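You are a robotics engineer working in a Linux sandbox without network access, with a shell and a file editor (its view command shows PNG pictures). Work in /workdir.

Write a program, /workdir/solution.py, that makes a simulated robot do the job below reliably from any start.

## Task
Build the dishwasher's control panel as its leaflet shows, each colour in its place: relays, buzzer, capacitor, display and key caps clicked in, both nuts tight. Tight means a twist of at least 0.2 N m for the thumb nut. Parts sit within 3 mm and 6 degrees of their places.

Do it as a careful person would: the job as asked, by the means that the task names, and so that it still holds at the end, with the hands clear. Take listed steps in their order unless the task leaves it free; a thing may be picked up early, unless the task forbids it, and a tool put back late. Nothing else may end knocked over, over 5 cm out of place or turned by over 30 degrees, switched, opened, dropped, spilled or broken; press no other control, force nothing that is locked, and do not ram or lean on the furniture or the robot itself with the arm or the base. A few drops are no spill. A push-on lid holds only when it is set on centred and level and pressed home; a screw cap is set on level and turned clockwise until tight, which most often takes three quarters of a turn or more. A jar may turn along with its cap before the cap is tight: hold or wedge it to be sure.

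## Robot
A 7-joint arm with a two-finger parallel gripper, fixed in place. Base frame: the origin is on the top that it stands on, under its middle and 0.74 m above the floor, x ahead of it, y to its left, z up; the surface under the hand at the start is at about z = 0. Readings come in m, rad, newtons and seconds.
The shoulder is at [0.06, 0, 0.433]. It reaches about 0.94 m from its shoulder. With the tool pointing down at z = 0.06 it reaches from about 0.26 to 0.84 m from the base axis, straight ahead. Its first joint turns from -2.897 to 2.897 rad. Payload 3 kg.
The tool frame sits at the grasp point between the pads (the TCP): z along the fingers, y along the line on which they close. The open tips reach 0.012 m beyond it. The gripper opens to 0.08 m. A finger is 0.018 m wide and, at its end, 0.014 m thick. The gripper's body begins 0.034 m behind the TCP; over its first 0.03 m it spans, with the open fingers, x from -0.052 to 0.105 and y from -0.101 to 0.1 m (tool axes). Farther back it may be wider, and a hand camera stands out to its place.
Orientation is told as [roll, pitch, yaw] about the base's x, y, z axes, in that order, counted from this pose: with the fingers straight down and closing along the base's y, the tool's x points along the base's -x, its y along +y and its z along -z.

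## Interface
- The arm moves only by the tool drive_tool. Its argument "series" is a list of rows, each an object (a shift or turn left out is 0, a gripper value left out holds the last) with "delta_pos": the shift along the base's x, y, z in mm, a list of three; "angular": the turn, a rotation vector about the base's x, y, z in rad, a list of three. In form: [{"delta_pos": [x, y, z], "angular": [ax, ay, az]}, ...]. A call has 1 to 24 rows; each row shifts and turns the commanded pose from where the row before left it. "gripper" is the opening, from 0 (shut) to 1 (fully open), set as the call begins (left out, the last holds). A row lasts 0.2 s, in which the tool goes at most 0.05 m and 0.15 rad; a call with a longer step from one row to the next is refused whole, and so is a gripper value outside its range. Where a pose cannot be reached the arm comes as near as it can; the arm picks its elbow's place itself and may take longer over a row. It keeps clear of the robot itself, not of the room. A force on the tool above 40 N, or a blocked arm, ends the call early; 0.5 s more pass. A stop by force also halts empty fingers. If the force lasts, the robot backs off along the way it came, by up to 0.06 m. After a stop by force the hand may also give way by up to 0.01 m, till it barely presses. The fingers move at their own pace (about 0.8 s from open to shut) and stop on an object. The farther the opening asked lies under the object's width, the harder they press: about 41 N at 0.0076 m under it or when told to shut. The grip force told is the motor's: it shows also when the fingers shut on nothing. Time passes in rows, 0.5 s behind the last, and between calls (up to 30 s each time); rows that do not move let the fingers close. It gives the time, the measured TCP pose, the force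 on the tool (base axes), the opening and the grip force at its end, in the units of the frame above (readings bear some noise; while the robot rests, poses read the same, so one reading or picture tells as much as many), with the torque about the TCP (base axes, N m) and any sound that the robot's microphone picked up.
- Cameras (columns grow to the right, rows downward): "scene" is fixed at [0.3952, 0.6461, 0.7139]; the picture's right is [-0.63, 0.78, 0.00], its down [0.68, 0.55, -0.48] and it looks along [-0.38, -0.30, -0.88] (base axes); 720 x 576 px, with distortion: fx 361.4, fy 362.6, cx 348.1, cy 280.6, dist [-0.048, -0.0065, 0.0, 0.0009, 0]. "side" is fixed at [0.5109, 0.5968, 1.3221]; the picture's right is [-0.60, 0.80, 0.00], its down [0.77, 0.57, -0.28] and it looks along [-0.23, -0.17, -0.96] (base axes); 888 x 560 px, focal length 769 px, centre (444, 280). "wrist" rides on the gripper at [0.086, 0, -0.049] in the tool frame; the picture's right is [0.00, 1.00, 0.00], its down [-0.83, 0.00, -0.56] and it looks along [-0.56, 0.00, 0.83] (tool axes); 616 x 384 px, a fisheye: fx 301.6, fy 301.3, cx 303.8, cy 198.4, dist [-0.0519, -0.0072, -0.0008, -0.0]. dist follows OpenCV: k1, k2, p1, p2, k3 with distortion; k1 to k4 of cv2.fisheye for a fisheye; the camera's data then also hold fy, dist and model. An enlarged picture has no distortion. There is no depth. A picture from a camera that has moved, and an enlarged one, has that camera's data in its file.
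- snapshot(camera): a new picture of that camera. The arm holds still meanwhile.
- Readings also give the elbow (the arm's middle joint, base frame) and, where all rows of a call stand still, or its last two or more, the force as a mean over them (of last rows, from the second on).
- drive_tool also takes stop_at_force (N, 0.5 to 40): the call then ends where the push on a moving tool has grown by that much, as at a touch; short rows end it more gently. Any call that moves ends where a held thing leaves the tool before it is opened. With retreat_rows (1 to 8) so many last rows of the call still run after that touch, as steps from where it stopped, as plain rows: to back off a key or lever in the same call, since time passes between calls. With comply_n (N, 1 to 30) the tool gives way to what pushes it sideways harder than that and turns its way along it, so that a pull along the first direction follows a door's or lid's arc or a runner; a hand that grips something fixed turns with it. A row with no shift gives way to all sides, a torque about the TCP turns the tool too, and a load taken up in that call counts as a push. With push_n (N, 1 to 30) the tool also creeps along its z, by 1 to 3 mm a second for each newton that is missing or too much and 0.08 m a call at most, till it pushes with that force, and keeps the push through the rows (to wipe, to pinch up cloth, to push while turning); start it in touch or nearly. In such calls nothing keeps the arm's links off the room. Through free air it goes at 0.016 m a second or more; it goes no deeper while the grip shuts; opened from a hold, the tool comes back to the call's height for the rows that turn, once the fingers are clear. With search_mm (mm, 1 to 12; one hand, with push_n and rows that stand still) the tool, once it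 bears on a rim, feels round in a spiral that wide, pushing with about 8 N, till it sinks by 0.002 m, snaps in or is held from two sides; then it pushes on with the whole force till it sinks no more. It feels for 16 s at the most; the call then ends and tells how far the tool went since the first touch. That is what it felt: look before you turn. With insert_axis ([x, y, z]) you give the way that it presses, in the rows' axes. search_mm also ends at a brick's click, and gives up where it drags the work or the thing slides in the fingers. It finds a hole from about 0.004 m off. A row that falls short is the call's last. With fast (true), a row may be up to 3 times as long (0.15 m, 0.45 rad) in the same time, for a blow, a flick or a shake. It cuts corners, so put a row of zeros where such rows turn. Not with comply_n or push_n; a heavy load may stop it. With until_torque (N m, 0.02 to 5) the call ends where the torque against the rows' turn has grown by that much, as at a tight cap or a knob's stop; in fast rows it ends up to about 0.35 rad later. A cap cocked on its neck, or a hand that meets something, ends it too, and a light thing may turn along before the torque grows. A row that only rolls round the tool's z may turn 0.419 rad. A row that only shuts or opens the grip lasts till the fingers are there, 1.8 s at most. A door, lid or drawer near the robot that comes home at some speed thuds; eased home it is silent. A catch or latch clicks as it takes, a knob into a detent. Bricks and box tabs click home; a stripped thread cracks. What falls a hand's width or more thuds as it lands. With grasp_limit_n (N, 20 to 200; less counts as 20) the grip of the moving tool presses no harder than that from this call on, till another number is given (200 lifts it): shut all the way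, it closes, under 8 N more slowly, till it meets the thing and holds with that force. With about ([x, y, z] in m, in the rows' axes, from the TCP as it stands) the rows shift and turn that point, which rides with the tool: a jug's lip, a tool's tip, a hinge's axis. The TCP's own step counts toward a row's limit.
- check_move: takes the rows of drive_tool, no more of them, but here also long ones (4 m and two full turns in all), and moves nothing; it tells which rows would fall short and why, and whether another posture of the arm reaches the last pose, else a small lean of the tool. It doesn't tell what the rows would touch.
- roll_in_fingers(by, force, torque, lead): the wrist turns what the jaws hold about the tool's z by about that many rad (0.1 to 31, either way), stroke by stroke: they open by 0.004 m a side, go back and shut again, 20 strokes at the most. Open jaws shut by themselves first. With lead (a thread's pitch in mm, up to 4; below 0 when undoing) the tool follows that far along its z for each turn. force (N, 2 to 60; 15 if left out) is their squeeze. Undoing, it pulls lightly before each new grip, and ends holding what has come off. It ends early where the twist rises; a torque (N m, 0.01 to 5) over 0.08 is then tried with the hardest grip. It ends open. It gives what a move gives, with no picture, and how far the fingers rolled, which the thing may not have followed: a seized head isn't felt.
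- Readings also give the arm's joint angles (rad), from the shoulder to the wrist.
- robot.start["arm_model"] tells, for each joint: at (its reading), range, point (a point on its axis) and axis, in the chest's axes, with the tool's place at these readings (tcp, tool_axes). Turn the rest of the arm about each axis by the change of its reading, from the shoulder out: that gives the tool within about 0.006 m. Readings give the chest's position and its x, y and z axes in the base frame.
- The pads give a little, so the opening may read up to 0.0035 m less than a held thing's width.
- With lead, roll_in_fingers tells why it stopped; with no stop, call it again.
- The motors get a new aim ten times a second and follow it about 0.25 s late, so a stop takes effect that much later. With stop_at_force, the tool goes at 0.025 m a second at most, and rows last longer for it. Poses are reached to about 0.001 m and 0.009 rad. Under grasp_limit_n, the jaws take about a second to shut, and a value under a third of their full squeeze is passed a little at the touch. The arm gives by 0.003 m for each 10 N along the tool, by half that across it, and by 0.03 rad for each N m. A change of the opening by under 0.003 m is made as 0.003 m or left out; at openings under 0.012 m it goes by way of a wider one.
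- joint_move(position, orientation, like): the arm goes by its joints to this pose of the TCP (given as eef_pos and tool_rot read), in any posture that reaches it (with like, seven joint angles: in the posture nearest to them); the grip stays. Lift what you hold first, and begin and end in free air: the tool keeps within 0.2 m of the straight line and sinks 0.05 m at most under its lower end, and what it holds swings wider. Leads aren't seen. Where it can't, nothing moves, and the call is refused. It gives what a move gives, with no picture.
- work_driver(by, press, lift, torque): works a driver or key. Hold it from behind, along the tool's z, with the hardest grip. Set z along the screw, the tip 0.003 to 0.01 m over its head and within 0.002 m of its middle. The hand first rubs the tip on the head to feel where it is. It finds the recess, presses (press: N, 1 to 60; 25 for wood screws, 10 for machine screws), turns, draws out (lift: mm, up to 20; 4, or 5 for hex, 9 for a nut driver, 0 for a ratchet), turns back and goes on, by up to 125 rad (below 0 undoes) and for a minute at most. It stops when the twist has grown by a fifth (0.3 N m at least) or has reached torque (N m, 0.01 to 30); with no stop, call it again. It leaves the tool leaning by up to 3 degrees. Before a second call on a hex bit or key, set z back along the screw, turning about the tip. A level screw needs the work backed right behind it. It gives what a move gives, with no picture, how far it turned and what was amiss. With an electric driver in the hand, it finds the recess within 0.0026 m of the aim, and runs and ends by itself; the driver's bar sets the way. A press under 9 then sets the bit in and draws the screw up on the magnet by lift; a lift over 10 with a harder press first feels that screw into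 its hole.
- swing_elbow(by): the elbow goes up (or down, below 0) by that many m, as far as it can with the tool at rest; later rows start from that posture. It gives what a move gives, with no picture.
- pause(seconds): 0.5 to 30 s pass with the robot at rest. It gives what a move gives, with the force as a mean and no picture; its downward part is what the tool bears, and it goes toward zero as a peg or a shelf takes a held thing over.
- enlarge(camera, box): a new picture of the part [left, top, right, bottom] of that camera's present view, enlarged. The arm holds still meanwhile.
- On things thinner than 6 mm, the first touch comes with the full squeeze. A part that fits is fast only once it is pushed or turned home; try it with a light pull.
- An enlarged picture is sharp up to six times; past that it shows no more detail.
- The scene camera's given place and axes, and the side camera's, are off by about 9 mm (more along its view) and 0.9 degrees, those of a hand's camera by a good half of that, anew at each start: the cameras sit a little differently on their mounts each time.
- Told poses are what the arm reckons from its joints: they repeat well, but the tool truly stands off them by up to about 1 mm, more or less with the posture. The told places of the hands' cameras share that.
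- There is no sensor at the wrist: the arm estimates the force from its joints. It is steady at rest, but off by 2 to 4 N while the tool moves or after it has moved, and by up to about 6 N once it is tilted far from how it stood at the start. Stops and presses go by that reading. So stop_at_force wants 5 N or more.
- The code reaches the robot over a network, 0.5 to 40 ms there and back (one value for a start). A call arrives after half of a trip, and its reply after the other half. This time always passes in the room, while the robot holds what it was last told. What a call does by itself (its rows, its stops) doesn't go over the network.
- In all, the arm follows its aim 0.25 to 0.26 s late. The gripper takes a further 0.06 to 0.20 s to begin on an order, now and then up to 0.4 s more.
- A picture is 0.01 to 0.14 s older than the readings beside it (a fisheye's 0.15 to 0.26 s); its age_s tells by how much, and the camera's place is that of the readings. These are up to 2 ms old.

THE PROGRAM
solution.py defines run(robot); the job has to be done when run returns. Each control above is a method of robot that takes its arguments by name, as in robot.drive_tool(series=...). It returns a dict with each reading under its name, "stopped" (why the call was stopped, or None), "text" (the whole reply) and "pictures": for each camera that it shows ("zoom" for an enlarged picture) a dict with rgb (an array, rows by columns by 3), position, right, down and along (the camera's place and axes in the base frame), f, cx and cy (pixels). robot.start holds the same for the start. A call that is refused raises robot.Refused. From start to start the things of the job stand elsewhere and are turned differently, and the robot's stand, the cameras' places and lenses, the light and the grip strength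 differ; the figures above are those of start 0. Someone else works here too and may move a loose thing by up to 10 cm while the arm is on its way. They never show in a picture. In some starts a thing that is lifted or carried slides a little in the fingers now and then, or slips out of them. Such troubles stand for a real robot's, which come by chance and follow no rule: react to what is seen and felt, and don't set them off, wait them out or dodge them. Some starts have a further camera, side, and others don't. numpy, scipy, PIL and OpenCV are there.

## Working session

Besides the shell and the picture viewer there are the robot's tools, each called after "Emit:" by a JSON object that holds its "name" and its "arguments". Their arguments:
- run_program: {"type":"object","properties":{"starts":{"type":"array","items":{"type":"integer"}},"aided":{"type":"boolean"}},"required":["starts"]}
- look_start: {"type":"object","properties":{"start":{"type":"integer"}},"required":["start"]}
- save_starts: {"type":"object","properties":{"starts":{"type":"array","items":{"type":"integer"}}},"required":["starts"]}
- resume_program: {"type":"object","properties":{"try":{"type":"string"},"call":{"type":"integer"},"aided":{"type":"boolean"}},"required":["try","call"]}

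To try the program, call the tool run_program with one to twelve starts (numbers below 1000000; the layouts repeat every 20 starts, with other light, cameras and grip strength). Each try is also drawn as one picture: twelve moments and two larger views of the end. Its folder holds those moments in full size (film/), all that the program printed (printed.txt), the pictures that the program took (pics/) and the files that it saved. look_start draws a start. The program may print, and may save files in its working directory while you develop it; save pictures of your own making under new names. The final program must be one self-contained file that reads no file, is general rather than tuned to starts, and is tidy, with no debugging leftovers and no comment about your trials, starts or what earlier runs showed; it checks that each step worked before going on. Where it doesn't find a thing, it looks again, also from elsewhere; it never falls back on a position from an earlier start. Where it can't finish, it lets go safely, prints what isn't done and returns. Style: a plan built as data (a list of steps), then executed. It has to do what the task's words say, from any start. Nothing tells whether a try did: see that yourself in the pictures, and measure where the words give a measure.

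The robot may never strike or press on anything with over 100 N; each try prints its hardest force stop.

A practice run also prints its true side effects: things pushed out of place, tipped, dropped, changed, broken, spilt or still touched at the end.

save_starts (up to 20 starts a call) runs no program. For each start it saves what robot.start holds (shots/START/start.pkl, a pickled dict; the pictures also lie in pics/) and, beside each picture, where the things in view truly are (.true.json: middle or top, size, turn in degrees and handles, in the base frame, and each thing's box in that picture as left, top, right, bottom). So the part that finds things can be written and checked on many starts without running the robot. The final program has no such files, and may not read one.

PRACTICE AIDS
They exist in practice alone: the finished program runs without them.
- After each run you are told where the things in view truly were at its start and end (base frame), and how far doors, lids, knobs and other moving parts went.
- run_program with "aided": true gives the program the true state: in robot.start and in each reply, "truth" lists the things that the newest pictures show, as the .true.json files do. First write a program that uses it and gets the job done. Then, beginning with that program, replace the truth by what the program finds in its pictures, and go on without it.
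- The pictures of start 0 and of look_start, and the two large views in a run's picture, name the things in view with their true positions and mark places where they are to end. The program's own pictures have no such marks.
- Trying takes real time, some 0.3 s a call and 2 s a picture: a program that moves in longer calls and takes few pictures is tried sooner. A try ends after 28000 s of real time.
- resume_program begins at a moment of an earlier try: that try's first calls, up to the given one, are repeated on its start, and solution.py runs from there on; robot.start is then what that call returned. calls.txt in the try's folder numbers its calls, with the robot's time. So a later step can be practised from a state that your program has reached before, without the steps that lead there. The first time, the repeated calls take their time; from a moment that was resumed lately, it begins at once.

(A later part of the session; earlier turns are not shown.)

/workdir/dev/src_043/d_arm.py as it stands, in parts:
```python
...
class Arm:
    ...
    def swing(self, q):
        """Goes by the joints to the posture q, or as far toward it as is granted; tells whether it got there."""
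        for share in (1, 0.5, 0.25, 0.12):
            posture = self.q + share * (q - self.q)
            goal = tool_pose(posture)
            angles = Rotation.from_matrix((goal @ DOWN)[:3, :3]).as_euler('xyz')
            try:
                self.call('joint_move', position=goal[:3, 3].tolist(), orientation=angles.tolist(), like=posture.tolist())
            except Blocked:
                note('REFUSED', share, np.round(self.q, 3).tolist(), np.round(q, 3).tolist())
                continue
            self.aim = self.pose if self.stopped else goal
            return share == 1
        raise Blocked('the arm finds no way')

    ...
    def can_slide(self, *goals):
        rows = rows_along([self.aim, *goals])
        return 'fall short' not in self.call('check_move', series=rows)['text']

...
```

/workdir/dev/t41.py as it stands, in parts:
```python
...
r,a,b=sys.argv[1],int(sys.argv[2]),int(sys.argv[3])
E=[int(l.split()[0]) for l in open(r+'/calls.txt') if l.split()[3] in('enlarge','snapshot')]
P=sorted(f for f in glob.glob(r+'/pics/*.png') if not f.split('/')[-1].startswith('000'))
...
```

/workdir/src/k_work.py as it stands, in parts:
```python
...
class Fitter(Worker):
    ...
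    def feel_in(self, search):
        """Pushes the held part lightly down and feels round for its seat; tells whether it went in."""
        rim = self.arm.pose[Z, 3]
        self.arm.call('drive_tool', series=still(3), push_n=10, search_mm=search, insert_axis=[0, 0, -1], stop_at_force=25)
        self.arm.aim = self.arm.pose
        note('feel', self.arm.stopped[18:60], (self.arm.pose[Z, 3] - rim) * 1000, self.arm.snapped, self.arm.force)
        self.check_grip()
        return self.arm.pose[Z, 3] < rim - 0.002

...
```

Emit:
{"name": "run_program", "arguments": {"starts": [172,173,174,175,176,177,178,179,180,181,182,183]}}

```text
start 172: the program ran to its end; ended at 1844 s after 1304 calls; force stops 0; side effects: none; picture: runs/044_start172/film.png
truly, at the start (base frame, m): circuit board middle [0.29, 0.166, 0.012], turned 93.0 degrees; panel fascia middle [0.157, -0.505, 0.021], turned -108.0 degrees; black relay middle [0.207, -0.001, 0.011], turned -81.0 degrees; blue relay middle [0.343, -0.048, 0.011], turned -6.0 degrees; orange relay middle [0.385, -0.334, 0.011], turned 115.0 degrees; display module middle [0.523, 0.121, 0.012], turned -22.0 degrees; round buzzer middle [0.462, 0.108, 0.008], turned -6.0 degrees; brown capacitor middle [0.339, -0.101, 0.007], turned -102.0 degrees; red key cap middle [0.357, -0.405, 0.008], turned 28.0 degrees; white key cap middle [0.282, -0.628, 0.008], turned 61.0 degrees; yellow key cap middle [0.305, -0.462, 0.008], turned 2.0 degrees; purple key cap middle [0.347, -0.268, 0.008], turned 18.0 degrees; green key cap middle [0.412, -0.225, 0.008], turned -62.0 degrees; thumb nut middle [0.33, -0.176, 0.008], turned 67.0 degrees; thumb nut middle [0.353, -0.465, 0.008], turned -43.0 degrees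; panel leaflet middle [0.572, -0.2, 0.133], turned -90.0 degrees
truly, at the end (base frame, m): circuit board middle [0.243, -0.2, 0.03], turned -90.0 degrees; panel fascia middle [0.243, -0.2, 0.045], turned -90.0 degrees; blue relay middle [0.264, -0.136, 0.031], turned -90.0 degrees; orange relay middle [0.264, -0.166, 0.031], turned 90.0 degrees; display module middle [0.22, -0.128, 0.033], turned -90.0 degrees; red key cap middle [0.22, -0.178, 0.047], turned -90.0 degrees; white key cap middle [0.22, -0.208, 0.047], turned -89.0 degrees; yellow key cap middle [0.22, -0.238, 0.047], turned 91.0 degrees; purple key cap middle [0.22, -0.268, 0.047], turned 88.0 degrees; green key cap middle [0.219, -0.298, 0.047], turned 89.0 degrees; thumb nut middle [0.239, -0.082, 0.058], turned -15.0 degrees; thumb nut middle [0.261, -0.318, 0.057], turned -97.0 degrees; panel leaflet middle [0.575, -0.198, 0.133], turned -91.0 degrees
Setback: the white key cap does not click in this way round.
Setback: the white key cap slipped out of the fingers.
Setback: the purple key cap does not click in this way round.
The control panel is built.

start 173: the program ran to its end; ended at 4056 s after 2321 calls; force stops 2, the hardest at 45 N; side effects: none; picture: runs/044_start173/film.png
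truly, at the start (base frame, m): circuit board middle [0.407, 0.114, 0.012], turned -136.0 degrees; panel fascia middle [-0.12, -0.308, 0.021], turned -145.0 degrees; black relay middle [0.599, -0.132, 0.011], turned 46.0 degrees; blue relay middle [0.274, -0.028, 0.011], turned -150.0 degrees; orange relay middle [0.271, -0.309, 0.011], turned -127.0 degrees; display module middle [0.46, -0.135, 0.012], turned 64.0 degrees; round buzzer middle [0.372, -0.099, 0.008], turned 133.0 degrees; brown capacitor middle [0.562, -0.081, 0.007], turned -8.0 degrees; red key cap middle [-0.046, -0.586, 0.008], turned -51.0 degrees; white key cap middle [0.124, -0.364, 0.008], turned 134.0 degrees; yellow key cap middle [0.192, -0.366, 0.008], turned -114.0 degrees; purple key cap middle [0.358, -0.241, 0.008], turned 166.0 degrees; green key cap middle [0.143, -0.481, 0.008], turned 126.0 degrees; thumb nut middle [0.262, -0.221, 0.008], turned -132.0 degrees; thumb nut middle [0.17, -0.544, 0.008], turned 142.0 degrees
truly, at the end (base frame, m): circuit board middle [0.171, -0.172, 0.03], turned -135.0 degrees; panel fascia middle [-0.12, -0.308, 0.021], turned -145.0 degrees; black relay middle [0.252, -0.12, 0.031], turned 45.0 degrees; blue relay middle [0.231, -0.141, 0.031], turned -135.0 degrees; orange relay middle [0.21, -0.163, 0.031], turned 46.0 degrees; display module middle [0.46, -0.135, 0.012], turned 64.0 degrees; round buzzer middle [0.153, -0.219, 0.029], turned -108.0 degrees; brown capacitor middle [0.591, -0.357, 0.014], turned -151.0 degrees; red key cap middle [0.0, -0.568, 0.008], turned 69.0 degrees; white key cap middle [0.124, -0.364, 0.008], turned 134.0 degrees; yellow key cap middle [0.192, -0.366, 0.008], turned -114.0 degrees; purple key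 cap middle [0.358, -0.241, 0.008], turned 166.0 degrees; green key cap middle [0.143, -0.481, 0.008], turned 126.0 degrees; thumb nut middle [0.262, -0.221, 0.008], turned -132.0 degrees; thumb nut middle [0.17, -0.544, 0.008], turned 142.0 degrees; panel leaflet middle [0.409, -0.405, 0.133], turned -136.0 degrees
Setback: the circuit board slipped out of the fingers.
Setback: the capacitor slipped out of the fingers.
Setback: the capacitor was not found.
Setback: the capacitor was not found.
Setback: the capacitor was not found.
Setback: the capacitor was not found.
Setback: the capacitor was not found.
Setback: the capacitor was not found.
Setback: the capacitor was not found.
Setback: the capacitor was not found.
Setback: the capacitor was not found.
Setback: the capacitor was not found.
Setback: the capacitor was not found.
Setback: the capacitor was not found.
Setback: the capacitor was not found.
Setback: the capacitor was not found.
Setback: the capacitor was not found.
Setback: the capacitor was not found.
Setback: the capacitor was not found.
Setback: the capacitor was not found.
Setback: the capacitor was not found.
Setback: the capacitor was not found.
Setback: the capacitor was not found.
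Setback: the capacitor was not found.
Setback: the capacitor was not found.
Not mounted: capacitor, display, fascia, left nut, right nut, red key cap, white key cap, yellow key cap, purple key cap, green key cap

start 174: the program ran to its end; ended at 2036 s after 1346 calls; force stops 1, the hardest at 40 N; side effects: none; picture: runs/044_start174/film.png
truly, at the start (base frame, m): circuit board middle [0.301, 0.17, 0.012], turned -129.0 degrees; panel fascia middle [-0.047, -0.287, 0.021], turned -118.0 degrees; black relay middle [0.454, -0.043, 0.011], turned 97.0 degrees; blue relay middle [0.541, 0.23, 0.011], turned -102.0 degrees; orange relay middle [0.566, -0.046, 0.011], turned -139.0 degrees; display module middle [0.5, -0.023, 0.012], turned -51.0 degrees; round buzzer middle [0.423, -0.088, 0.008], turned -56.0 degrees; brown capacitor middle [0.457, -0.164, 0.007], turned 176.0 degrees; red key cap middle [0.12, -0.524, 0.008], turned -43.0 degrees; white key cap middle [0.155, -0.453, 0.008], turned -57.0 degrees; yellow key cap middle [0.255, -0.217, 0.008], turned 140.0 degrees; purple key cap middle [0.344, -0.205, 0.008], turned -142.0 degrees; green key cap middle [0.193, -0.291, 0.008], turned 107.0 degrees; thumb nut middle [0.213, -0.391, 0.008], turned -95.0 degrees; thumb nut middle [0.139, -0.268, 0.008], turned -141.0 degrees; panel leaflet middle [0.475, -0.334, 0.133], turned -135.0 degrees
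truly, at the end (base frame, m): circuit board middle [0.243, -0.101, 0.03], turned -135.0 degrees; panel fascia middle [0.243, -0.101, 0.045], turned -135.0 degrees; black relay middle [0.324, -0.049, 0.031], turned 45.0 degrees; blue relay middle [0.303, -0.07, 0.031], turned 45.0 degrees; orange relay middle [0.282, -0.092, 0.031], turned 45.0 degrees; display module middle [0.278, -0.034, 0.033], turned -135.0 degrees; red key cap middle [0.242, -0.069, 0.047], turned -135.0 degrees; white key cap middle [0.221, -0.09, 0.047], turned 45.0 degrees; yellow key cap middle [0.2, -0.111, 0.047], turned -134.0 degrees; purple key cap middle [0.179, -0.133, 0.047], turned 46.0 degrees; green key cap middle [0.158, -0.154, 0.047], turned 45.0 degrees; thumb nut middle [0.172, -0.197, 0.058], turned 175.0 degrees; thumb nut middle [0.323, -0.015, 0.058], turned 87.0 degrees; panel leaflet middle [0.476, -0.334, 0.133], turned -135.0 degrees
Setback: the right nut slipped out of the fingers.
Setback: the yellow key cap slipped out of the fingers.
Setback: the yellow key cap slipped out of the fingers.
Setback: the purple key cap slipped out of the fingers.
Setback: the green key cap does not click in this way round.
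The control panel is built.

start 175: the program ran to its end; ended at 2187 s after 1480 calls; force stops 1, the hardest at 53 N; side effects: none; picture: runs/044_start175/film.png
truly, at the start (base frame, m): circuit board middle [0.155, 0.378, 0.012], turned -176.0 degrees; panel fascia middle [0.156, -0.219, 0.021], turned -91.0 degrees; black relay middle [0.414, 0.241, 0.011], turned -34.0 degrees; blue relay middle [0.426, 0.302, 0.011], turned -168.0 degrees; orange relay middle [0.578, 0.39, 0.011], turned 98.0 degrees; display module middle [0.181, 0.503, 0.012], turned -54.0 degrees; round buzzer middle [0.389, 0.499, 0.008], turned 38.0 degrees; brown capacitor middle [0.365, 0.201, 0.007], turned 168.0 degrees; red key cap middle [0.261, -0.217, 0.008], turned -59.0 degrees; white key cap middle [0.43, -0.04, 0.008], turned -93.0 degrees; yellow key cap middle [0.338, -0.093, 0.008], turned 65.0 degrees; purple key cap middle [0.37, 0.032, 0.008], turned -7.0 degrees; green key cap middle [0.384, 0.133, 0.008], turned -18.0 degrees; thumb nut middle [0.352, -0.234, 0.008], turned 157.0 degrees; thumb nut middle [0.248, -0.302, 0.008], turned -6.0 degrees
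truly, at the end (base frame, m): circuit board middle [0.243, 0.1, 0.03], turned -90.0 degrees; panel fascia middle [0.243, 0.1, 0.045], turned -90.0 degrees; black relay middle [0.264, 0.194, 0.031], turned 90.0 degrees; blue relay middle [0.264, 0.164, 0.031], turned -90.0 degrees; display module middle [0.22, 0.172, 0.033], turned -90.0 degrees; red key cap middle [0.22, 0.122, 0.047], turned -91.0 degrees; white key cap middle [0.22, 0.092, 0.047], turned -91.0 degrees; yellow key cap middle [0.22, 0.062, 0.047], turned 92.0 degrees; purple key cap middle [0.22, 0.032, 0.047], turned -88.0 degrees; green key cap middle [0.22, 0.002, 0.047], turned -90.0 degrees; thumb nut middle [0.261, -0.018, 0.057], turned 58.0 degrees; thumb nut middle [0.239, 0.218, 0.058], turned -95.0 degrees; panel leaflet middle [0.57, 0.085, 0.133], turned -90.0 degrees
Setback: the red key cap does not click in this way round.
Setback: the purple key cap does not click in this way round.
Setback: the green key cap does not click in this way round.
The control panel is built.

start 176: the program ran to its end; ended at 2502 s after 1670 calls; force stops 2, the hardest at 48 N; side effects: none; picture: runs/044_start176/film.png
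truly, at the start (base frame, m): circuit board middle [0.129, 0.768, 0.012], turned 89.0 degrees; panel fascia middle [0.204, 0.028, 0.021], turned -90.0 degrees; black relay middle [0.375, 0.431, 0.011], turned 128.0 degrees; blue relay middle [0.35, 0.486, 0.011], turned -44.0 degrees; orange relay middle [0.394, 0.617, 0.011], turned 19.0 degrees; display module middle [0.125, 0.402, 0.012], turned -26.0 degrees; round buzzer middle [0.411, 0.678, 0.008], turned 95.0 degrees; brown capacitor middle [0.535, 0.679, 0.007], turned -6.0 degrees; red key cap middle [0.396, 0.334, 0.008], turned 0.0 degrees; white key cap middle [0.398, 0.182, 0.008], turned 6.0 degrees; yellow key cap middle [0.205, 0.197, 0.008], turned -35.0 degrees; purple key cap middle [0.425, 0.381, 0.008], turned 23.0 degrees; green key cap middle [0.347, 0.323, 0.008], turned 153.0 degrees; thumb nut middle [0.506, 0.056, 0.008], turned -89.0 degrees; thumb nut middle [0.403, 0.236, 0.008], turned 113.0 degrees; panel leaflet middle [0.561, 0.41, 0.133], turned -90.0 degrees
truly, at the end (base frame, m): circuit board middle [0.243, 0.399, 0.03], turned -90.0 degrees; panel fascia middle [0.243, 0.399, 0.045], turned -90.0 degrees; black relay middle [0.264, 0.493, 0.031], turned -90.0 degrees; blue relay middle [0.264, 0.463, 0.031], turned 90.0 degrees; orange relay middle [0.264, 0.433, 0.031], turned -89.0 degrees; display module middle [0.22, 0.471, 0.033], turned -90.0 degrees; round buzzer middle [0.264, 0.353, 0.029], turned 170.0 degrees; red key cap middle [0.22, 0.421, 0.047], turned 90.0 degrees; white key cap middle [0.22, 0.391, 0.047], turned -90.0 degrees; yellow key cap middle [0.22, 0.361, 0.047], turned -89.0 degrees; purple key cap middle [0.22, 0.331, 0.047], turned -87.0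 degrees; green key cap middle [0.22, 0.301, 0.047], turned -92.0 degrees; thumb nut middle [0.261, 0.282, 0.057], turned 172.0 degrees; thumb nut middle [0.239, 0.518, 0.058], turned 35.0 degrees; panel leaflet middle [0.566, 0.411, 0.133], turned -89.0 degrees
Setback: the capacitor does not go into its place.
Setback: the red key cap does not click in this way round.
Setback: the red key cap does not click in this way round.
Setback: the grip on the red key cap is not as planned.
Setback: the red key cap does not click in this way round.
Setback: the red key cap does not go into its place.
Setback: the white key cap met something on its way down.
The control panel is built.

start 177: the program ran to its end; ended at 2688 s after 1923 calls; force stops 4, the hardest at 40 N; side effects: none; picture: runs/044_start177/film.png
truly, at the start (base frame, m): circuit board middle [0.277, 0.013, 0.012], turned 136.0 degrees; panel fascia middle [-0.202, -0.374, 0.021], turned -159.0 degrees; black relay middle [0.433, -0.195, 0.011], turned -127.0 degrees; blue relay middle [0.298, -0.299, 0.011], turned 28.0 degrees; orange relay middle [0.488, -0.082, 0.011], turned -8.0 degrees; display module middle [0.315, -0.21, 0.012], turned -9.0 degrees; round buzzer middle [0.251, -0.255, 0.008], turned 46.0 degrees; brown capacitor middle [0.381, -0.109, 0.007], turned 151.0 degrees; red key cap middle [0.116, -0.431, 0.008], turned 35.0 degrees; white key cap middle [0.0, -0.706, 0.008], turned -155.0 degrees; yellow key cap middle [-0.012, -0.183, 0.008], turned 17.0 degrees; purple key cap middle [0.184, -0.436, 0.008], turned 153.0 degrees; green key cap middle [0.228, -0.305, 0.008], turned 169.0 degrees; thumb nut middle [0.198, -0.35, 0.008], turned -175.0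 degrees; thumb nut middle [0.047, -0.534, 0.008], turned -102.0 degrees; panel leaflet middle [0.333, -0.475, 0.133], turned -135.0 degrees
truly, at the end (base frame, m): circuit board middle [0.1, -0.243, 0.03], turned -135.0 degrees; panel fascia middle [0.1, -0.243, 0.045], turned -135.0 degrees; black relay middle [0.181, -0.191, 0.031], turned -135.0 degrees; blue relay middle [0.16, -0.212, 0.031], turned 45.0 degrees; orange relay middle [0.139, -0.233, 0.031], turned 45.0 degrees; display module middle [0.135, -0.175, 0.033], turned -135.0 degrees; red key cap middle [0.099, -0.211, 0.047], turned -135.0 degrees; white key cap middle [0.078, -0.232, 0.047], turned -136.0 degrees; yellow key cap middle [0.057, -0.253, 0.047], turned 44.0 degrees; purple key cap middle [0.036, -0.274, 0.047], turned 44.0 degrees; green key cap middle [0.015, -0.296, 0.047], turned -135.0 degrees; thumb nut middle [0.182, -0.156, 0.058], turned 52.0 degrees; thumb nut middle [0.03, -0.339, 0.057], turned 110.0 degrees; panel leaflet middle [0.334, -0.476, 0.133], turned -135.0 degrees
Setback: the black relay does not click in this way round.
Setback: the arm was held up on its way.
Setback: the black relay does not click in this way round.
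Setback: the arm was held up on its way.
Setback: the hand met something on its way to the black relay.
Setback: the red key cap does not click in this way round.
Setback: the hand met something on its way to the yellow key cap.
Setback: the purple key cap does not click in this way round.
Setback: the green key cap does not click in this way round.
The control panel is built.

start 178: the program ran to its end; ended at 2421 s after 1693 calls; force stops 3, the hardest at 44 N; side effects: none; picture: runs/044_start178/film.png
truly, at the start (base frame, m): circuit board middle [0.247, 0.072, 0.012], turned -29.0 degrees; panel fascia middle [-0.098, -0.3, 0.021], turned -118.0 degrees; black relay middle [0.301, -0.261, 0.011], turned -177.0 degrees; blue relay middle [0.501, -0.036, 0.011], turned -123.0 degrees; orange relay middle [0.272, -0.216, 0.011], turned 49.0 degrees; display module middle [0.51, 0.027, 0.012], turned -52.0 degrees; round buzzer middle [0.438, 0.132, 0.008], turned -150.0 degrees; brown capacitor middle [0.45, -0.142, 0.007], turned -124.0 degrees; red key cap middle [0.039, -0.533, 0.008], turned 92.0 degrees; white key cap middle [0.034, -0.411, 0.008], turned -163.0 degrees; yellow key cap middle [0.15, -0.334, 0.008], turned -139.0 degrees; purple key cap middle [0.189, -0.388, 0.008], turned 90.0 degrees; green key cap middle [0.004, -0.456, 0.008], turned -50.0 degrees; thumb nut middle [0.195, -0.577, 0.008], turned 38.0 degrees; thumb nut middle [0.21, -0.311, 0.008], turned -145.0 degrees; panel leaflet middle [0.404, -0.404, 0.133], turned -135.0 degrees
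truly, at the end (base frame, m): circuit board middle [0.172, -0.173, 0.03], turned -135.0 degrees; panel fascia middle [0.172, -0.173, 0.045], turned -135.0 degrees; black relay middle [0.253, -0.121, 0.031], turned -135.0 degrees; blue relay middle [0.232, -0.142, 0.031], turned 45.0 degrees; orange relay middle [0.211, -0.164, 0.031], turned -135.0 degrees; display module middle [0.206, -0.106, 0.033], turned -135.0 degrees; red key cap middle [0.171, -0.141, 0.047], turned 47.0 degrees; white key cap middle [0.15, -0.162, 0.047], turned 46.0 degrees; yellow key cap middle [0.129, -0.183, 0.047], turned 47.0 degrees; purple key cap middle [0.107, -0.205, 0.047], turned 44.0 degrees; green key cap middle [0.086, -0.226, 0.047], turned 46.0 degrees; thumb nut middle [0.101, -0.268, 0.057], turned -108.0 degrees; thumb nut middle [0.252, -0.086, 0.058], turned 78.0 degrees; panel leaflet middle [0.407, -0.41, 0.133], turned -136.0 degrees
Setback: the capacitor slipped out of the fingers.
Setback: the capacitor does not click in this way round.
Setback: the red key cap does not click in this way round.
Setback: the white key cap does not click in this way round.
Setback: the yellow key cap slipped out of the fingers.
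Setback: the yellow key cap slipped out of the fingers.
Setback: the purple key cap slipped out of the fingers.
Setback: the purple key cap does not click in this way round.
The control panel is built.

start 179: the program ran to its end; ended at 2425 s after 1689 calls; force stops 2, the hardest at 50 N; side effects: none; picture: runs/044_start179/film.png
truly, at the start (base frame, m): circuit board middle [0.147, 0.817, 0.012], turned -179.0 degrees; panel fascia middle [0.37, -0.05, 0.021], turned -175.0 degrees; black relay middle [0.059, 0.551, 0.011], turned -61.0 degrees; blue relay middle [0.28, 0.589, 0.011], turned 58.0 degrees; orange relay middle [0.116, 0.577, 0.011], turned 120.0 degrees; display module middle [0.304, 0.451, 0.012], turned 90.0 degrees; round buzzer middle [0.245, 0.382, 0.008], turned 121.0 degrees; brown capacitor middle [0.25, 0.479, 0.007], turned 110.0 degrees; red key cap middle [0.236, 0.072, 0.008], turned -48.0 degrees; white key cap middle [0.241, 0.284, 0.008], turned -41.0 degrees; yellow key cap middle [0.302, 0.376, 0.008], turned 114.0 degrees; purple key cap middle [0.329, 0.129, 0.008], turned -137.0 degrees; green key cap middle [0.328, 0.322, 0.008], turned 4.0 degrees; thumb nut middle [0.329, 0.202, 0.008], turned -153.0 degrees; thumb nut middle [0.258, 0.2, 0.008], turned 66.0 degrees; panel leaflet middle [0.472, 0.35, 0.133], turned -90.0 degrees
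truly, at the end (base frame, m): circuit board middle [0.143, 0.35, 0.03], turned -90.0 degrees; panel fascia middle [0.143, 0.35, 0.044], turned -90.0 degrees; black relay middle [0.164, 0.444, 0.031], turned -90.0 degrees; blue relay middle [0.164, 0.414, 0.031], turned -90.0 degrees; orange relay middle [0.164, 0.384, 0.031], turned 90.0 degrees; display module middle [0.12, 0.422, 0.033], turned -90.0 degrees; round buzzer middle [0.164, 0.304, 0.029], turned -44.0 degrees; brown capacitor middle [0.164, 0.267, 0.031], turned 22.0 degrees; red key cap middle [0.12, 0.372, 0.047], turned -90.0 degrees; white key cap middle [0.12, 0.342, 0.047], turned -90.0 degrees; yellow key cap middle [0.12, 0.312, 0.047], turned -90.0 degrees; purple key cap middle [0.12, 0.282, 0.047], turned -89.0 degrees; green key cap middle [0.12, 0.252, 0.047], turned -90.0 degrees; thumb nut middle [0.139, 0.468, 0.057], turned 114.0 degrees; thumb nut middle [0.161, 0.232, 0.057], turned -16.0 degrees; panel leaflet middle [0.476, 0.353, 0.133], turned -89.0 degrees
Setback: the red key cap does not click in this way round.
Setback: the hand met something on its way to the white key cap.
Setback: the white key cap does not click in this way round.
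Setback: the yellow key cap does not click in this way round.
Setback: the green key cap does not click in this way round.
The control panel is built.

start 180: the program ran to its end; ended at 1939 s after 1329 calls; force stops 1, the hardest at 40 N; side effects: none; picture: runs/044_start180/film.png
truly, at the start (base frame, m): circuit board middle [0.071, 0.61, 0.012], turned -130.0 degrees; panel fascia middle [0.211, 0.058, 0.021], turned -90.0 degrees; black relay middle [0.324, 0.573, 0.011], turned 19.0 degrees; blue relay middle [0.275, 0.591, 0.011], turned 25.0 degrees; orange relay middle [0.231, 0.698, 0.011], turned -1.0 degrees; display module middle [0.338, 0.185, 0.012], turned -53.0 degrees; round buzzer middle [0.341, 0.497, 0.008], turned -146.0 degrees; brown capacitor middle [0.388, 0.663, 0.007], turned -128.0 degrees; red key cap middle [0.38, 0.121, 0.008], turned 151.0 degrees; white key cap middle [0.392, 0.037, 0.008], turned -149.0 degrees; yellow key cap middle [0.41, 0.505, 0.008], turned -8.0 degrees; purple key cap middle [0.465, 0.072, 0.008], turned -154.0 degrees; green key cap middle [0.429, 0.248, 0.008], turned 176.0 degrees; thumb nut middle [0.363, 0.345, 0.008], turned 86.0 degrees; thumb nut middle [0.532, 0.105, 0.008], turned 177.0 degrees; panel leaflet middle [0.572, 0.4, 0.133], turned -90.0 degrees
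truly, at the end (base frame, m): circuit board middle [0.242, 0.4, 0.03], turned -90.0 degrees; panel fascia middle [0.242, 0.4, 0.045], turned -90.0 degrees; black relay middle [0.263, 0.494, 0.031], turned -90.0 degrees; blue relay middle [0.263, 0.464, 0.031], turned 90.0 degrees; orange relay middle [0.263, 0.434, 0.031], turned -90.0 degrees; display module middle [0.219, 0.472, 0.033], turned -90.0 degrees; round buzzer middle [0.263, 0.354, 0.029], turned 107.0 degrees; red key cap middle [0.219, 0.422, 0.047], turned -89.0 degrees; white key cap middle [0.219, 0.392, 0.047], turned -89.0 degrees; yellow key cap middle [0.219, 0.362, 0.047], turned -90.0 degrees; purple key cap middle [0.219, 0.332, 0.047], turned -90.0 degrees; green key cap middle [0.219, 0.302, 0.047], turned 89.0 degrees; thumb nut middle [0.239, 0.518, 0.058], turned 9.0 degrees; thumb nut middle [0.261, 0.282, 0.057], turned 75.0 degrees; panel leaflet middle [0.573, 0.405, 0.133], turned -90.0 degrees
Setback: the white key cap does not click in this way round.
Setback: the purple key cap does not click in this way round.
Setback: the green key cap does not click in this way round.
The control panel is built.

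start 181: the program ran to its end; ended at 1935 s after 1305 calls; force stops 2, the hardest at 40 N; side effects: none; picture: runs/044_start181/film.png
truly, at the start (base frame, m): circuit board middle [0.362, 0.1, 0.012], turned -124.0 degrees; panel fascia middle [-0.1, -0.325, 0.021], turned -150.0 degrees; black relay middle [0.296, -0.231, 0.011], turned -56.0 degrees; orange relay middle [0.384, -0.161, 0.011], turned -108.0 degrees; display module middle [0.241, -0.334, 0.012], turned -35.0 degrees; round buzzer middle [0.487, 0.069, 0.008], turned 44.0 degrees; brown capacitor middle [0.516, -0.015, 0.007], turned 138.0 degrees; red key cap middle [0.084, -0.359, 0.008], turned 152.0 degrees; white key cap middle [0.173, -0.377, 0.008], turned -124.0 degrees; yellow key cap middle [0.421, -0.092, 0.008], turned -76.0 degrees; purple key cap middle [0.1, -0.419, 0.008], turned -53.0 degrees; green key cap middle [0.122, -0.519, 0.008], turned -24.0 degrees; thumb nut middle [0.006, -0.473, 0.008], turned 15.0 degrees; thumb nut middle [-0.03, -0.52, 0.008], turned -20.0 degrees; panel leaflet middle [0.37, -0.416, 0.133], turned -135.0 degrees
truly, at the end (base frame, m): circuit board middle [0.171, -0.172, 0.03], turned -135.0 degrees; panel fascia middle [0.172, -0.172, 0.045], turned -135.0 degrees; black relay middle [0.253, -0.12, 0.031], turned -135.0 degrees; orange relay middle [0.21, -0.163, 0.031], turned -135.0 degrees; display module middle [0.206, -0.105, 0.033], turned -135.0 degrees; red key cap middle [0.171, -0.14, 0.047], turned -135.0 degrees; white key cap middle [0.15, -0.161, 0.047], turned 44.0 degrees; yellow key cap middle [0.128, -0.182, 0.047], turned 44.0 degrees; purple key cap middle [0.107, -0.203, 0.047],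 turned -136.0 degrees; green key cap middle [0.086, -0.225, 0.047], turned 48.0 degrees; thumb nut middle [0.252, -0.086, 0.058], turned -118.0 degrees; thumb nut middle [0.101, -0.268, 0.057], turned -164.0 degrees; panel leaflet middle [0.371, -0.416, 0.133], turned -135.0 degrees
Setback: the red key cap does not click in this way round.
Setback: the yellow key cap does not click in this way round.
The control panel is built.

start 182: the program ran to its end; ended at 2274 s after 1572 calls; force stops 0; side effects: none; picture: runs/044_start182/film.png
truly, at the start (base frame, m): circuit board middle [0.282, 0.623, 0.012], turned -101.0 degrees; panel fascia middle [0.218, -0.089, 0.021], turned -84.0 degrees; black relay middle [0.081, 0.359, 0.011], turned -66.0 degrees; blue relay middle [0.206, 0.454, 0.011], turned -39.0 degrees; orange relay middle [0.401, 0.697, 0.011], turned -67.0 degrees; display module middle [0.434, 0.226, 0.012], turned -68.0 degrees; round buzzer middle [0.461, 0.647, 0.008], turned -163.0 degrees; brown capacitor middle [0.458, 0.51, 0.007], turned 53.0 degrees; red key cap middle [0.347, 0.004, 0.008], turned -167.0 degrees; white key cap middle [0.346, -0.084, 0.008], turned -129.0 degrees; yellow key cap middle [0.369, 0.447, 0.008], turned 97.0 degrees; purple key cap middle [0.369, 0.199, 0.008], turned -137.0 degrees; green key cap middle [0.366, 0.148, 0.008], turned -98.0 degrees; thumb nut middle [0.423, -0.027, 0.008], turned -109.0 degrees; thumb nut middle [0.42, 0.04, 0.008], turned 168.0 degrees
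truly, at the end (base frame, m): circuit board middle [0.242, 0.25, 0.03], turned -90.0 degrees; panel fascia middle [0.243, 0.25, 0.045], turned -90.0 degrees; black relay middle [0.263, 0.344, 0.031], turned -90.0 degrees; blue relay middle [0.263, 0.314, 0.031], turned 90.0 degrees; orange relay middle [0.263, 0.284, 0.031], turned 90.0 degrees; display module middle [0.219, 0.322, 0.033], turned -90.0 degrees; round buzzer middle [0.263, 0.204, 0.029], turned -118.0 degrees; brown capacitor middle [0.263, 0.167, 0.031], turned 178.0 degrees; red key cap middle [0.219, 0.272, 0.047], turned 93.0 degrees; white key cap middle [0.219, 0.242, 0.047], turned -92.0 degrees; yellow key cap middle [0.219, 0.212, 0.047], turned -88.0 degrees; purple key cap middle [0.219, 0.182, 0.047], turned 91.0 degrees; green key cap middle [0.219, 0.152, 0.047], turned 91.0 degrees; thumb nut middle [0.239, 0.368, 0.058], turned 165.0 degrees; thumb nut middle [0.261, 0.132, 0.057], turned 70.0 degrees; panel leaflet middle [0.572, 0.25, 0.133], turned -90.0 degrees
Setback: the red key cap does not click in this way round.
Setback: the white key cap does not click in this way round.
Setback: the yellow key cap does not click in this way round.
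Setback: the purple key cap does not click in this way round.
Setback: the green key cap does not click in this way round.
The control panel is built.

start 183: the program ran to its end; ended at 2201 s after 1403 calls; force stops 1, the hardest at 45 N; side effects: none; picture: runs/044_start183/film.png
truly, at the start (base frame, m): circuit board middle [0.276, 0.069, 0.012], turned 156.0 degrees; panel fascia middle [-0.125, -0.333, 0.021], turned -158.0 degrees; black relay middle [0.538, -0.115, 0.011], turned -130.0 degrees; blue relay middle [0.474, 0.068, 0.011], turned -71.0 degrees; orange relay middle [0.531, -0.045, 0.011], turned -5.0 degrees; display module middle [0.301, -0.243, 0.012], turned -91.0 degrees; round buzzer middle [0.554, 0.016, 0.008], turned -166.0 degrees; brown capacitor middle [0.417, -0.021, 0.007], turned -125.0 degrees; red key cap middle [0.321, -0.172, 0.008], turned 44.0 degrees; white key cap middle [0.16, -0.38, 0.008], turned 76.0 degrees; yellow key cap middle [0.091, -0.454, 0.008], turned 144.0 degrees; purple key cap middle [0.091, -0.365, 0.008], turned 179.0 degrees; green key cap middle [0.053, -0.544, 0.008], turned -15.0 degrees; thumb nut middle [0.247, -0.281, 0.008], turned -71.0 degrees; thumb nut middle [-0.047, -0.476, 0.008], turned -99.0 degrees
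truly, at the end (base frame, m): circuit board middle [0.172, -0.171, 0.03], turned -135.0 degrees; panel fascia middle [0.172, -0.171, 0.045], turned -135.0 degrees; black relay middle [0.253, -0.12, 0.031], turned 45.0 degrees; orange relay middle [0.21, -0.162, 0.031], turned 45.0 degrees; display module middle [0.206, -0.104, 0.033], turned -135.0 degrees; red key cap middle [0.171, -0.139, 0.047], turned -135.0 degrees; white key cap middle [0.15, -0.161, 0.047], turned 47.0 degrees; yellow key cap middle [0.128, -0.182, 0.047], turned 46.0 degrees; purple key cap middle [0.107, -0.203, 0.047], turned 45.0 degrees; green key cap middle [0.086, -0.224, 0.047], turned -135.0 degrees; thumb nut middle [0.252, -0.086, 0.058], turned -175.0 degrees; thumb nut middle [0.101, -0.268, 0.057], turned 115.0 degrees; panel leaflet middle [0.406, -0.404, 0.133], turned -135.0 degrees
Setback: the white key cap does not click in this way round.
Setback: the hand met something on its way to the white key cap.
Setback: the white key cap does not click in this way round.
Setback: the purple key cap does not click in this way round.
The control panel is built.
```

View /workdir/runs/044_start173/film.png

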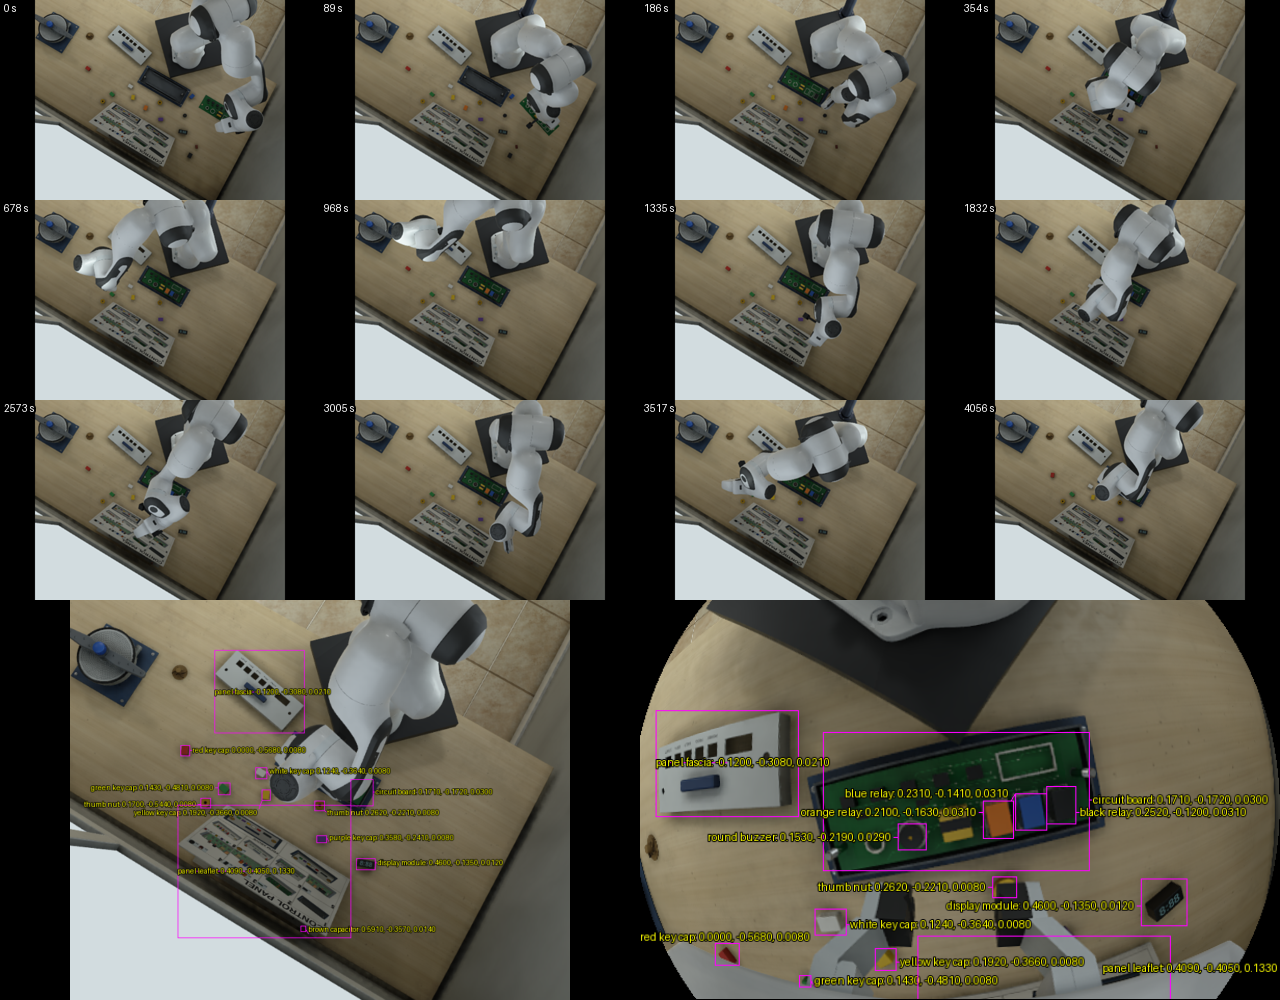

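```bash
cd /workdir; awk '{print $4}' runs/044_start173/calls.txt | head -420 | uniq -c | awk '{n+=$1; printf "%s:%s*%s ", n,$2,$1}' | sed 's/joint_move/J/g; s/drive_tool/D/g; s/check_move/C/g; s/pause/p/g; s/enlarge/E/g; s/snapshot/S/g' | fold -w 200; echo; ls runs/044_start173/pics | head -60 | tr '\n' ' '; cat dev/t41.py
```

```text
1:J*1 2:p*1 3:S*1 4:J*1 5:p*1 6:E*1 7:J*1 8:p*1 9:E*1 10:J*1 11:p*1 12:E*1 13:J*1 14:p*1 15:E*1 18:J*3 19:p*1 20:E*1 23:J*3 24:p*1 25:E*1 28:J*3 29:p*1 30:E*1 31:D*1 33:J*2 34:C*1 35:p*1 36:E*1 41:D*5
 44:J*3 45:p*1 46:E*1 47:p*1 48:S*1 49:D*1 51:J*2 52:C*1 53:p*1 54:E*1 59:D*5 65:J*6 66:C*1 67:p*1 68:E*1 74:D*6 75:p*1 76:E*1 77:D*1 83:J*6 84:C*1 85:p*1 86:E*1 91:D*5 109:J*18 110:C*1 111:p*1 112:E*
1 117:D*5 119:J*2 120:C*1 124:D*4 126:J*2 127:C*1 128:p*1 129:E*1 134:D*5 145:J*11 146:C*1 147:p*1 148:E*1 153:D*5 156:J*3 157:C*1 161:D*4 163:J*2 164:C*1 165:p*1 166:E*1 171:D*5 195:J*24 196:C*1 197:
p*1 198:E*1 202:D*4 205:J*3 206:C*1 207:p*1 208:E*1 213:D*5 228:J*15 229:C*1 230:p*1 231:E*1 236:D*5 239:J*3 240:C*1 244:D*4 247:J*3 248:C*1 249:p*1 250:E*1 255:D*5 268:J*13 269:C*1 270:p*1 271:E*1 27
6:D*5 277:J*1 278:C*1 282:D*4 287:J*5 288:C*1 289:p*1 290:E*1 295:D*5 303:J*8 304:C*1 305:p*1 306:E*1 310:D*4 313:J*3 314:C*1 315:p*1 316:E*1 321:D*5 331:J*10 332:p*1 333:E*1 334:J*1 335:p*1 336:E*1 3
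37:J*1 338:p*1 339:E*1 341:J*2 342:p*1 343:E*1 344:J*1 345:p*1 346:E*1 347:J*1 348:p*1 349:E*1 350:J*1 351:p*1 352:E*1 353:J*1 354:p*1 355:E*1 356:J*1 357:p*1 358:E*1 360:J*2 361:p*1 362:E*1 363:J*1 3
64:p*1 365:E*1 368:J*3 369:p*1 370:E*1 372:J*2 373:p*1 374:E*1 376:J*2 377:p*1 378:E*1 380:J*2 381:p*1 382:E*1 385:J*3 386:p*1 387:E*1 390:J*3 391:p*1 392:E*1 395:J*3 396:p*1 397:E*1 401:J*4 402:p*1 4
03:E*1 404:J*1 405:p*1 406:E*1 408:J*2 409:p*1 410:E*1 411:J*1 412:p*1 413:E*1 414:J*1 415:p*1 416:E*1 417:J*1 418:p*1 419:E*1 420:J*1 
000_scene.json 000_scene.png 000_side.json 000_side.png 000_wrist.json 000_wrist.png 003_wrist.json 003_wrist.png 007_zoom.json 007_zoom.png 010_zoom.json 010_zoom.png 014_zoom.json 014_zoom.png 017_zoom.json 017_zoom.png 023_zoom.json 023_zoom.png 030_zoom.json 030_zoom.png 036_zoom.json 036_zoom.png 043_zoom.json 043_zoom.png 056_zoom.json 056_zoom.png 058_wrist.json 058_wrist.png 065_zoom.json 065_zoom.png 083_zoom.json 083_zoom.png 093_zoom.json 093_zoom.png 1000_zoom.json 1000_zoom.png 1005_zoom.json 1005_zoom.png 1010_zoom.json 1010_zoom.png 1015_zoom.json 1015_zoom.png 1020_zoom.json 1020_zoom.png 1023_zoom.json 1023_zoom.png 1027_zoom.json 1027_zoom.png 1030_zoom.json 1030_zoom.png 1033_zoom.json 1033_zoom.png 1036_zoom.json 1036_zoom.png 1040_zoom.json 1040_zoom.png 1043_zoom.json 1043_zoom.png 1046_zoom.json 1046_zoom.png import sys,glob,json,numpy as np
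sys.path.insert(0,'dev'); from mont import mont
r,a,b=sys.argv[1],int(sys.argv[2]),int(sys.argv[3])
E=[int(l.split()[0]) for l in open(r+'/calls.txt') if l.split()[3] in('enlarge','snapshot')]
P=sorted(f for f in glob.glob(r+'/pics/*.png') if not f.split('/')[-1].startswith('000'))
P.sort(key=lambda f:int(f.split('/')[-1].split('_')[0]))
print(len(E),len(P),P[:3])
fs=[p for c,p in zip(E,P) if a<=c<=b]
for f in fs:
    j=json.load(open(f[:-4]+'.json')); p,d=np.array(j['position']),np.array(j['along'])
    print(f[-14:],p.round(3),(p-d*p[2]/d[2]).round(3)[:2])
mont(fs,'pics/m.png',5,300)
```

```bash
cd /workdir; export OMP_NUM_THREADS=1 OPENBLAS_NUM_THREADS=1; python3 dev/t41.py runs/044_start173 300 345; sed -n 315,335p runs/044_start173/calls.txt | tr '\n' ';'; cat src/c_route.py; cat dev/t42.py
```

```text
549 549 ['runs/044_start173/pics/003_wrist.png', 'runs/044_start173/pics/007_zoom.png', 'runs/044_start173/pics/010_zoom.png']
s/345_zoom.png [ 0.602 -0.036  0.152] [ 0.634 -0.06 ]
s/356_zoom.png [ 0.504 -0.018  0.102] [ 0.573 -0.027]
s/374_zoom.png [ 0.502 -0.141  0.286] [ 0.586 -0.167]
s/377_zoom.png [ 0.458 -0.135  0.294] [ 0.459 -0.135]
s/380_zoom.png [ 0.464 -0.03   0.272] [ 0.458 -0.145]
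s/384_zoom.png [ 0.398 -0.222  0.272] [ 0.464 -0.127]
315 428.6 s pause;316 428.6 s enlarge;317 430.2 s drive_tool;318 430.9 s drive_tool;319 433.9 s drive_tool;320 435.0 s drive_tool;321 437.1 s drive_tool;322 438.5 s joint_move;323 439.2 s joint_move;324 440.0 s joint_move;325 440.7 s joint_move;326 441.5 s joint_move;327 442.2 s joint_move;328 443.1 s joint_move;329 444.0 s joint_move;330 445.1 s joint_move;331 446.6 s joint_move;332 447.6 s pause;333 447.6 s enlarge;334 449.9 s joint_move;335 450.9 s pause;

# ---------------------------------------------------------------- postures and routes

JOINT_WEIGHTS = np.array([1.0, 1.0, 1.0, 1.0, 0.7, 0.6, 0.3])
LINK_GAP = 4 * MM
CARRY_STEP = 30 * MM
CARRY_HEIGHT = 60 * MM
TABLE = Boxes.spanning((-2000, 2000, -2000, 2000, -100, 0))


def posture_costs(q, obstacles, near):
    """Low for postures with the elbow up, room in each joint and air round the links."""
    upper = link_poses(q)[0]
    elbow = carry(upper, UPPER_ARM[None])[:, 0] - SHOULDER
    gap = arm_clearance(q, obstacles[obstacles.corners()[..., Z].max(1) > 0.07] + TABLE)
    cost = ((np.maximum(1 - joint_room(q) / 0.25, 0) ** 2).sum(1) * 3 + 4 * abs(upper[:, Z, Y]) ** 2
            + 3 * np.maximum(1 - gap / 0.04, 0) ** 2 + 4 * np.maximum(0.15 - elbow[:, Z], 0)
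            + 0.25 * norm((q - near) * JOINT_WEIGHTS) + 0.3 * abs(q[:, 2]))
    return np.where((gap > LINK_GAP) & (joint_room(q).min(1) > 0.025) & (q[:, 1] > -1.0), cost, np.inf)


def follow(q, tool):
    """The posture that the arm comes to when its tool goes straight from posture q to this pose."""
    start = tool_pose(q)
    way, spin = between(start, tool)
    count = int(max(norm(way) / 0.03, norm(spin) / 0.2)) + 1
    for goal in [*blend(start, tool, np.arange(1, count + 1) / count), tool, tool]:
        poses = tool_pose(np.vstack([q, q + 1e-5 * np.eye(7)]))
        spins = poses[1:, :3, :3] @ poses[0, :3, :3].T
        jacobian = np.c_[poses[1:, :3, 3] - poses[0, :3, 3], spins[:, [2, 0, 1], [1, 2, 0]]].T / 1e-5
        weights = np.clip(joint_room(q) / 0.2, 0.1, 1)
        q = q + weights * np.linalg.lstsq(jacobian * weights, np.concatenate(between(poses[0], goal)), 1e-3)[0]
    reached = norm(np.concatenate(between(tool_pose(q), tool))) < 5e-4
    return q if reached and joint_room(q).min() > 0.015 else None


def best_posture(poses, obstacles, near):
    """Cost and postures for a run of tool poses that the arm can go through, or None."""
    q = postures_for(poses[0])
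    if not len(q):
        return None
    costs = posture_costs(q, obstacles, near)
    for _ in range(3):
        k = np.argmin(costs)
        if np.isinf(costs[k]):
            break
        run = [q[k]]
        while run[-1] is not None and len(run) < len(poses):
            run.append(follow(run[-1], poses[len(run)]))
        if run[-1] is not None:
            cost = posture_costs(np.array(run), obstacles, near).max()
            if np.isfinite(cost):
                return cost, run
        costs[norm(q - q[k]) < 0.7] = np.inf
    return None


def route(start, goal, body, obstacles, gently):
    """Postures to go through, so that the links and the body on the tool keep clear; a gentle route is slow and low."""
    obstacles = obstacles + TABLE
    ends = body.clearance(tool_pose(np.array([start, goal])), obstacles)
    link_ends = arm_clearance(np.array([start, goal]), obstacles)

    def free(a, b, margin=0.015):
        q = np.linspace(a, b, int(norm((b - a) * JOINT_WEIGHTS) / 0.025) + 3)
        away = np.array([norm((q - end) * JOINT_WEIGHTS) for end in (start, goal)])
        wanted = np.minimum((ends[:, None] - 1.5 * MM + 0.03 * away).min(0), margin)
        return ((body.clearance(tool_pose(q), obstacles) >= wanted).all()
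                and arm_clearance(q[::2], obstacles).min() >= min(link_ends.min() - 2 * MM, margin))

    def stray(q, wild):
        """A posture near q: with the tool higher and farther out, or, if wild, anywhere."""
        if wild:
            return np.clip(q + chance.normal(size=7) * 0.2 / JOINT_WEIGHTS, *(JOINT_RANGE + [0.05, -0.05]).T)
        tool = tool_pose(q)
        way = chance.uniform(-0.03, 0.09) * outward(tool[:3, 3]) + chance.uniform(-0.02, (0.02, 0.02, 0.12))
        return follow(q, shift(*way) @ tool)

    def shortened(path):
        if len(path) == 1:
            return []
        leap = next((k for k in range(len(path) - 1, 1, -1) if free(path[0], path[k])), 1)
        return [path[leap]] + shortened(path[leap:])

    def lowered(stops):
        """The stops in short steps, each as near to the table as there is room for."""
        path = [start]
        for stop in stops:
            length = norm(np.diff(tool_pose(np.linspace(path[-1], stop, 8))[:, :3, 3], axis=0)).sum()
            path += list(np.linspace(path[-1], stop, int(length / CARRY_STEP) + 2)[1:])
        untried = set(range(1, len(path) - 1))
        while untried:
            k = max(untried, key=lambda k: tool_pose(path[k])[Z, 3])
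            untried.remove(k)
            tool = shift(z=-0.015) @ tool_pose(path[k])
            q = follow(path[k], tool) if tool[Z, 3] > CARRY_HEIGHT else None
            if q is not None and free(path[k - 1], q, 0.022) and free(q, path[k + 1], 0.022):
                path[k] = q
                untried |= {k - 1, k, k + 1} - {0, len(path) - 1}
        return path[1:]

    finished = lowered if gently else list
    if free(start, goal):
        return finished([goal])
    most = tool_pose(np.array([start, goal]))[:, Z, 2:].max(0) + 0.2
    chance, trees = np.random.default_rng(0), ([[start]], [[goal]])
    for attempt in range(1500):
        own, other = trees[attempt % 2], trees[1 - attempt % 2]
        path = own[chance.integers(len(own))]
        q = stray(path[-1], attempt > 60 and attempt % 3 > 0)
        if q is not None and (tool_pose(q)[Z, 2:] < most).all() and free(path[-1], q):
            own.append(path + [q])
            for rest in sorted(other, key=lambda rest: norm((rest[-1] - q) * JOINT_WEIGHTS))[:1] + other[-1:]:
                if free(q, rest[-1]):
                    return finished(shortened((own[-1] + rest[::-1])[::-1 if attempt % 2 else 1]))
    return None
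import sys
args=sys.argv[1:]; sys.argv=sys.argv[:1]
src=open('/workdir/dev/dry.py').read().replace("if __name__=='__main__'","if 0")
exec(src)
H={0:[],1:[]}; T=[]
def route(a,b,body,ob,g):
    t=time.time(); r=_route(a,b,body,ob,g); t1=time.time()-t
    if g and r:
        t=time.time(); r0=_route(a,b,body,ob,False); T.append(t1-(time.time()-t))
        for k,rr in ((0,r0),(1,r)):
            P=tool_pose(np.vstack([np.linspace(x,y,10) for x,y in zip([a]+rr,rr)]))[:,:3,3]
            H[k]+=list(zip(P[1:,2],norm(np.diff(P,axis=0))))
    return r
for a in args:
    trial(int(a))
for k in (0,1):
    h=np.array(H[k]); h=h[np.argsort(h[:,0])]; c=np.cumsum(h[:,1])/h[:,1].sum()
    _print(k,'len %.1f'%h[:,1].sum(),(np.interp([.25,.5,.75,.9,.97],c,h[:,0])*1000).round())
_print('time',np.percentile(T,[50,90,100]).round(1))
```

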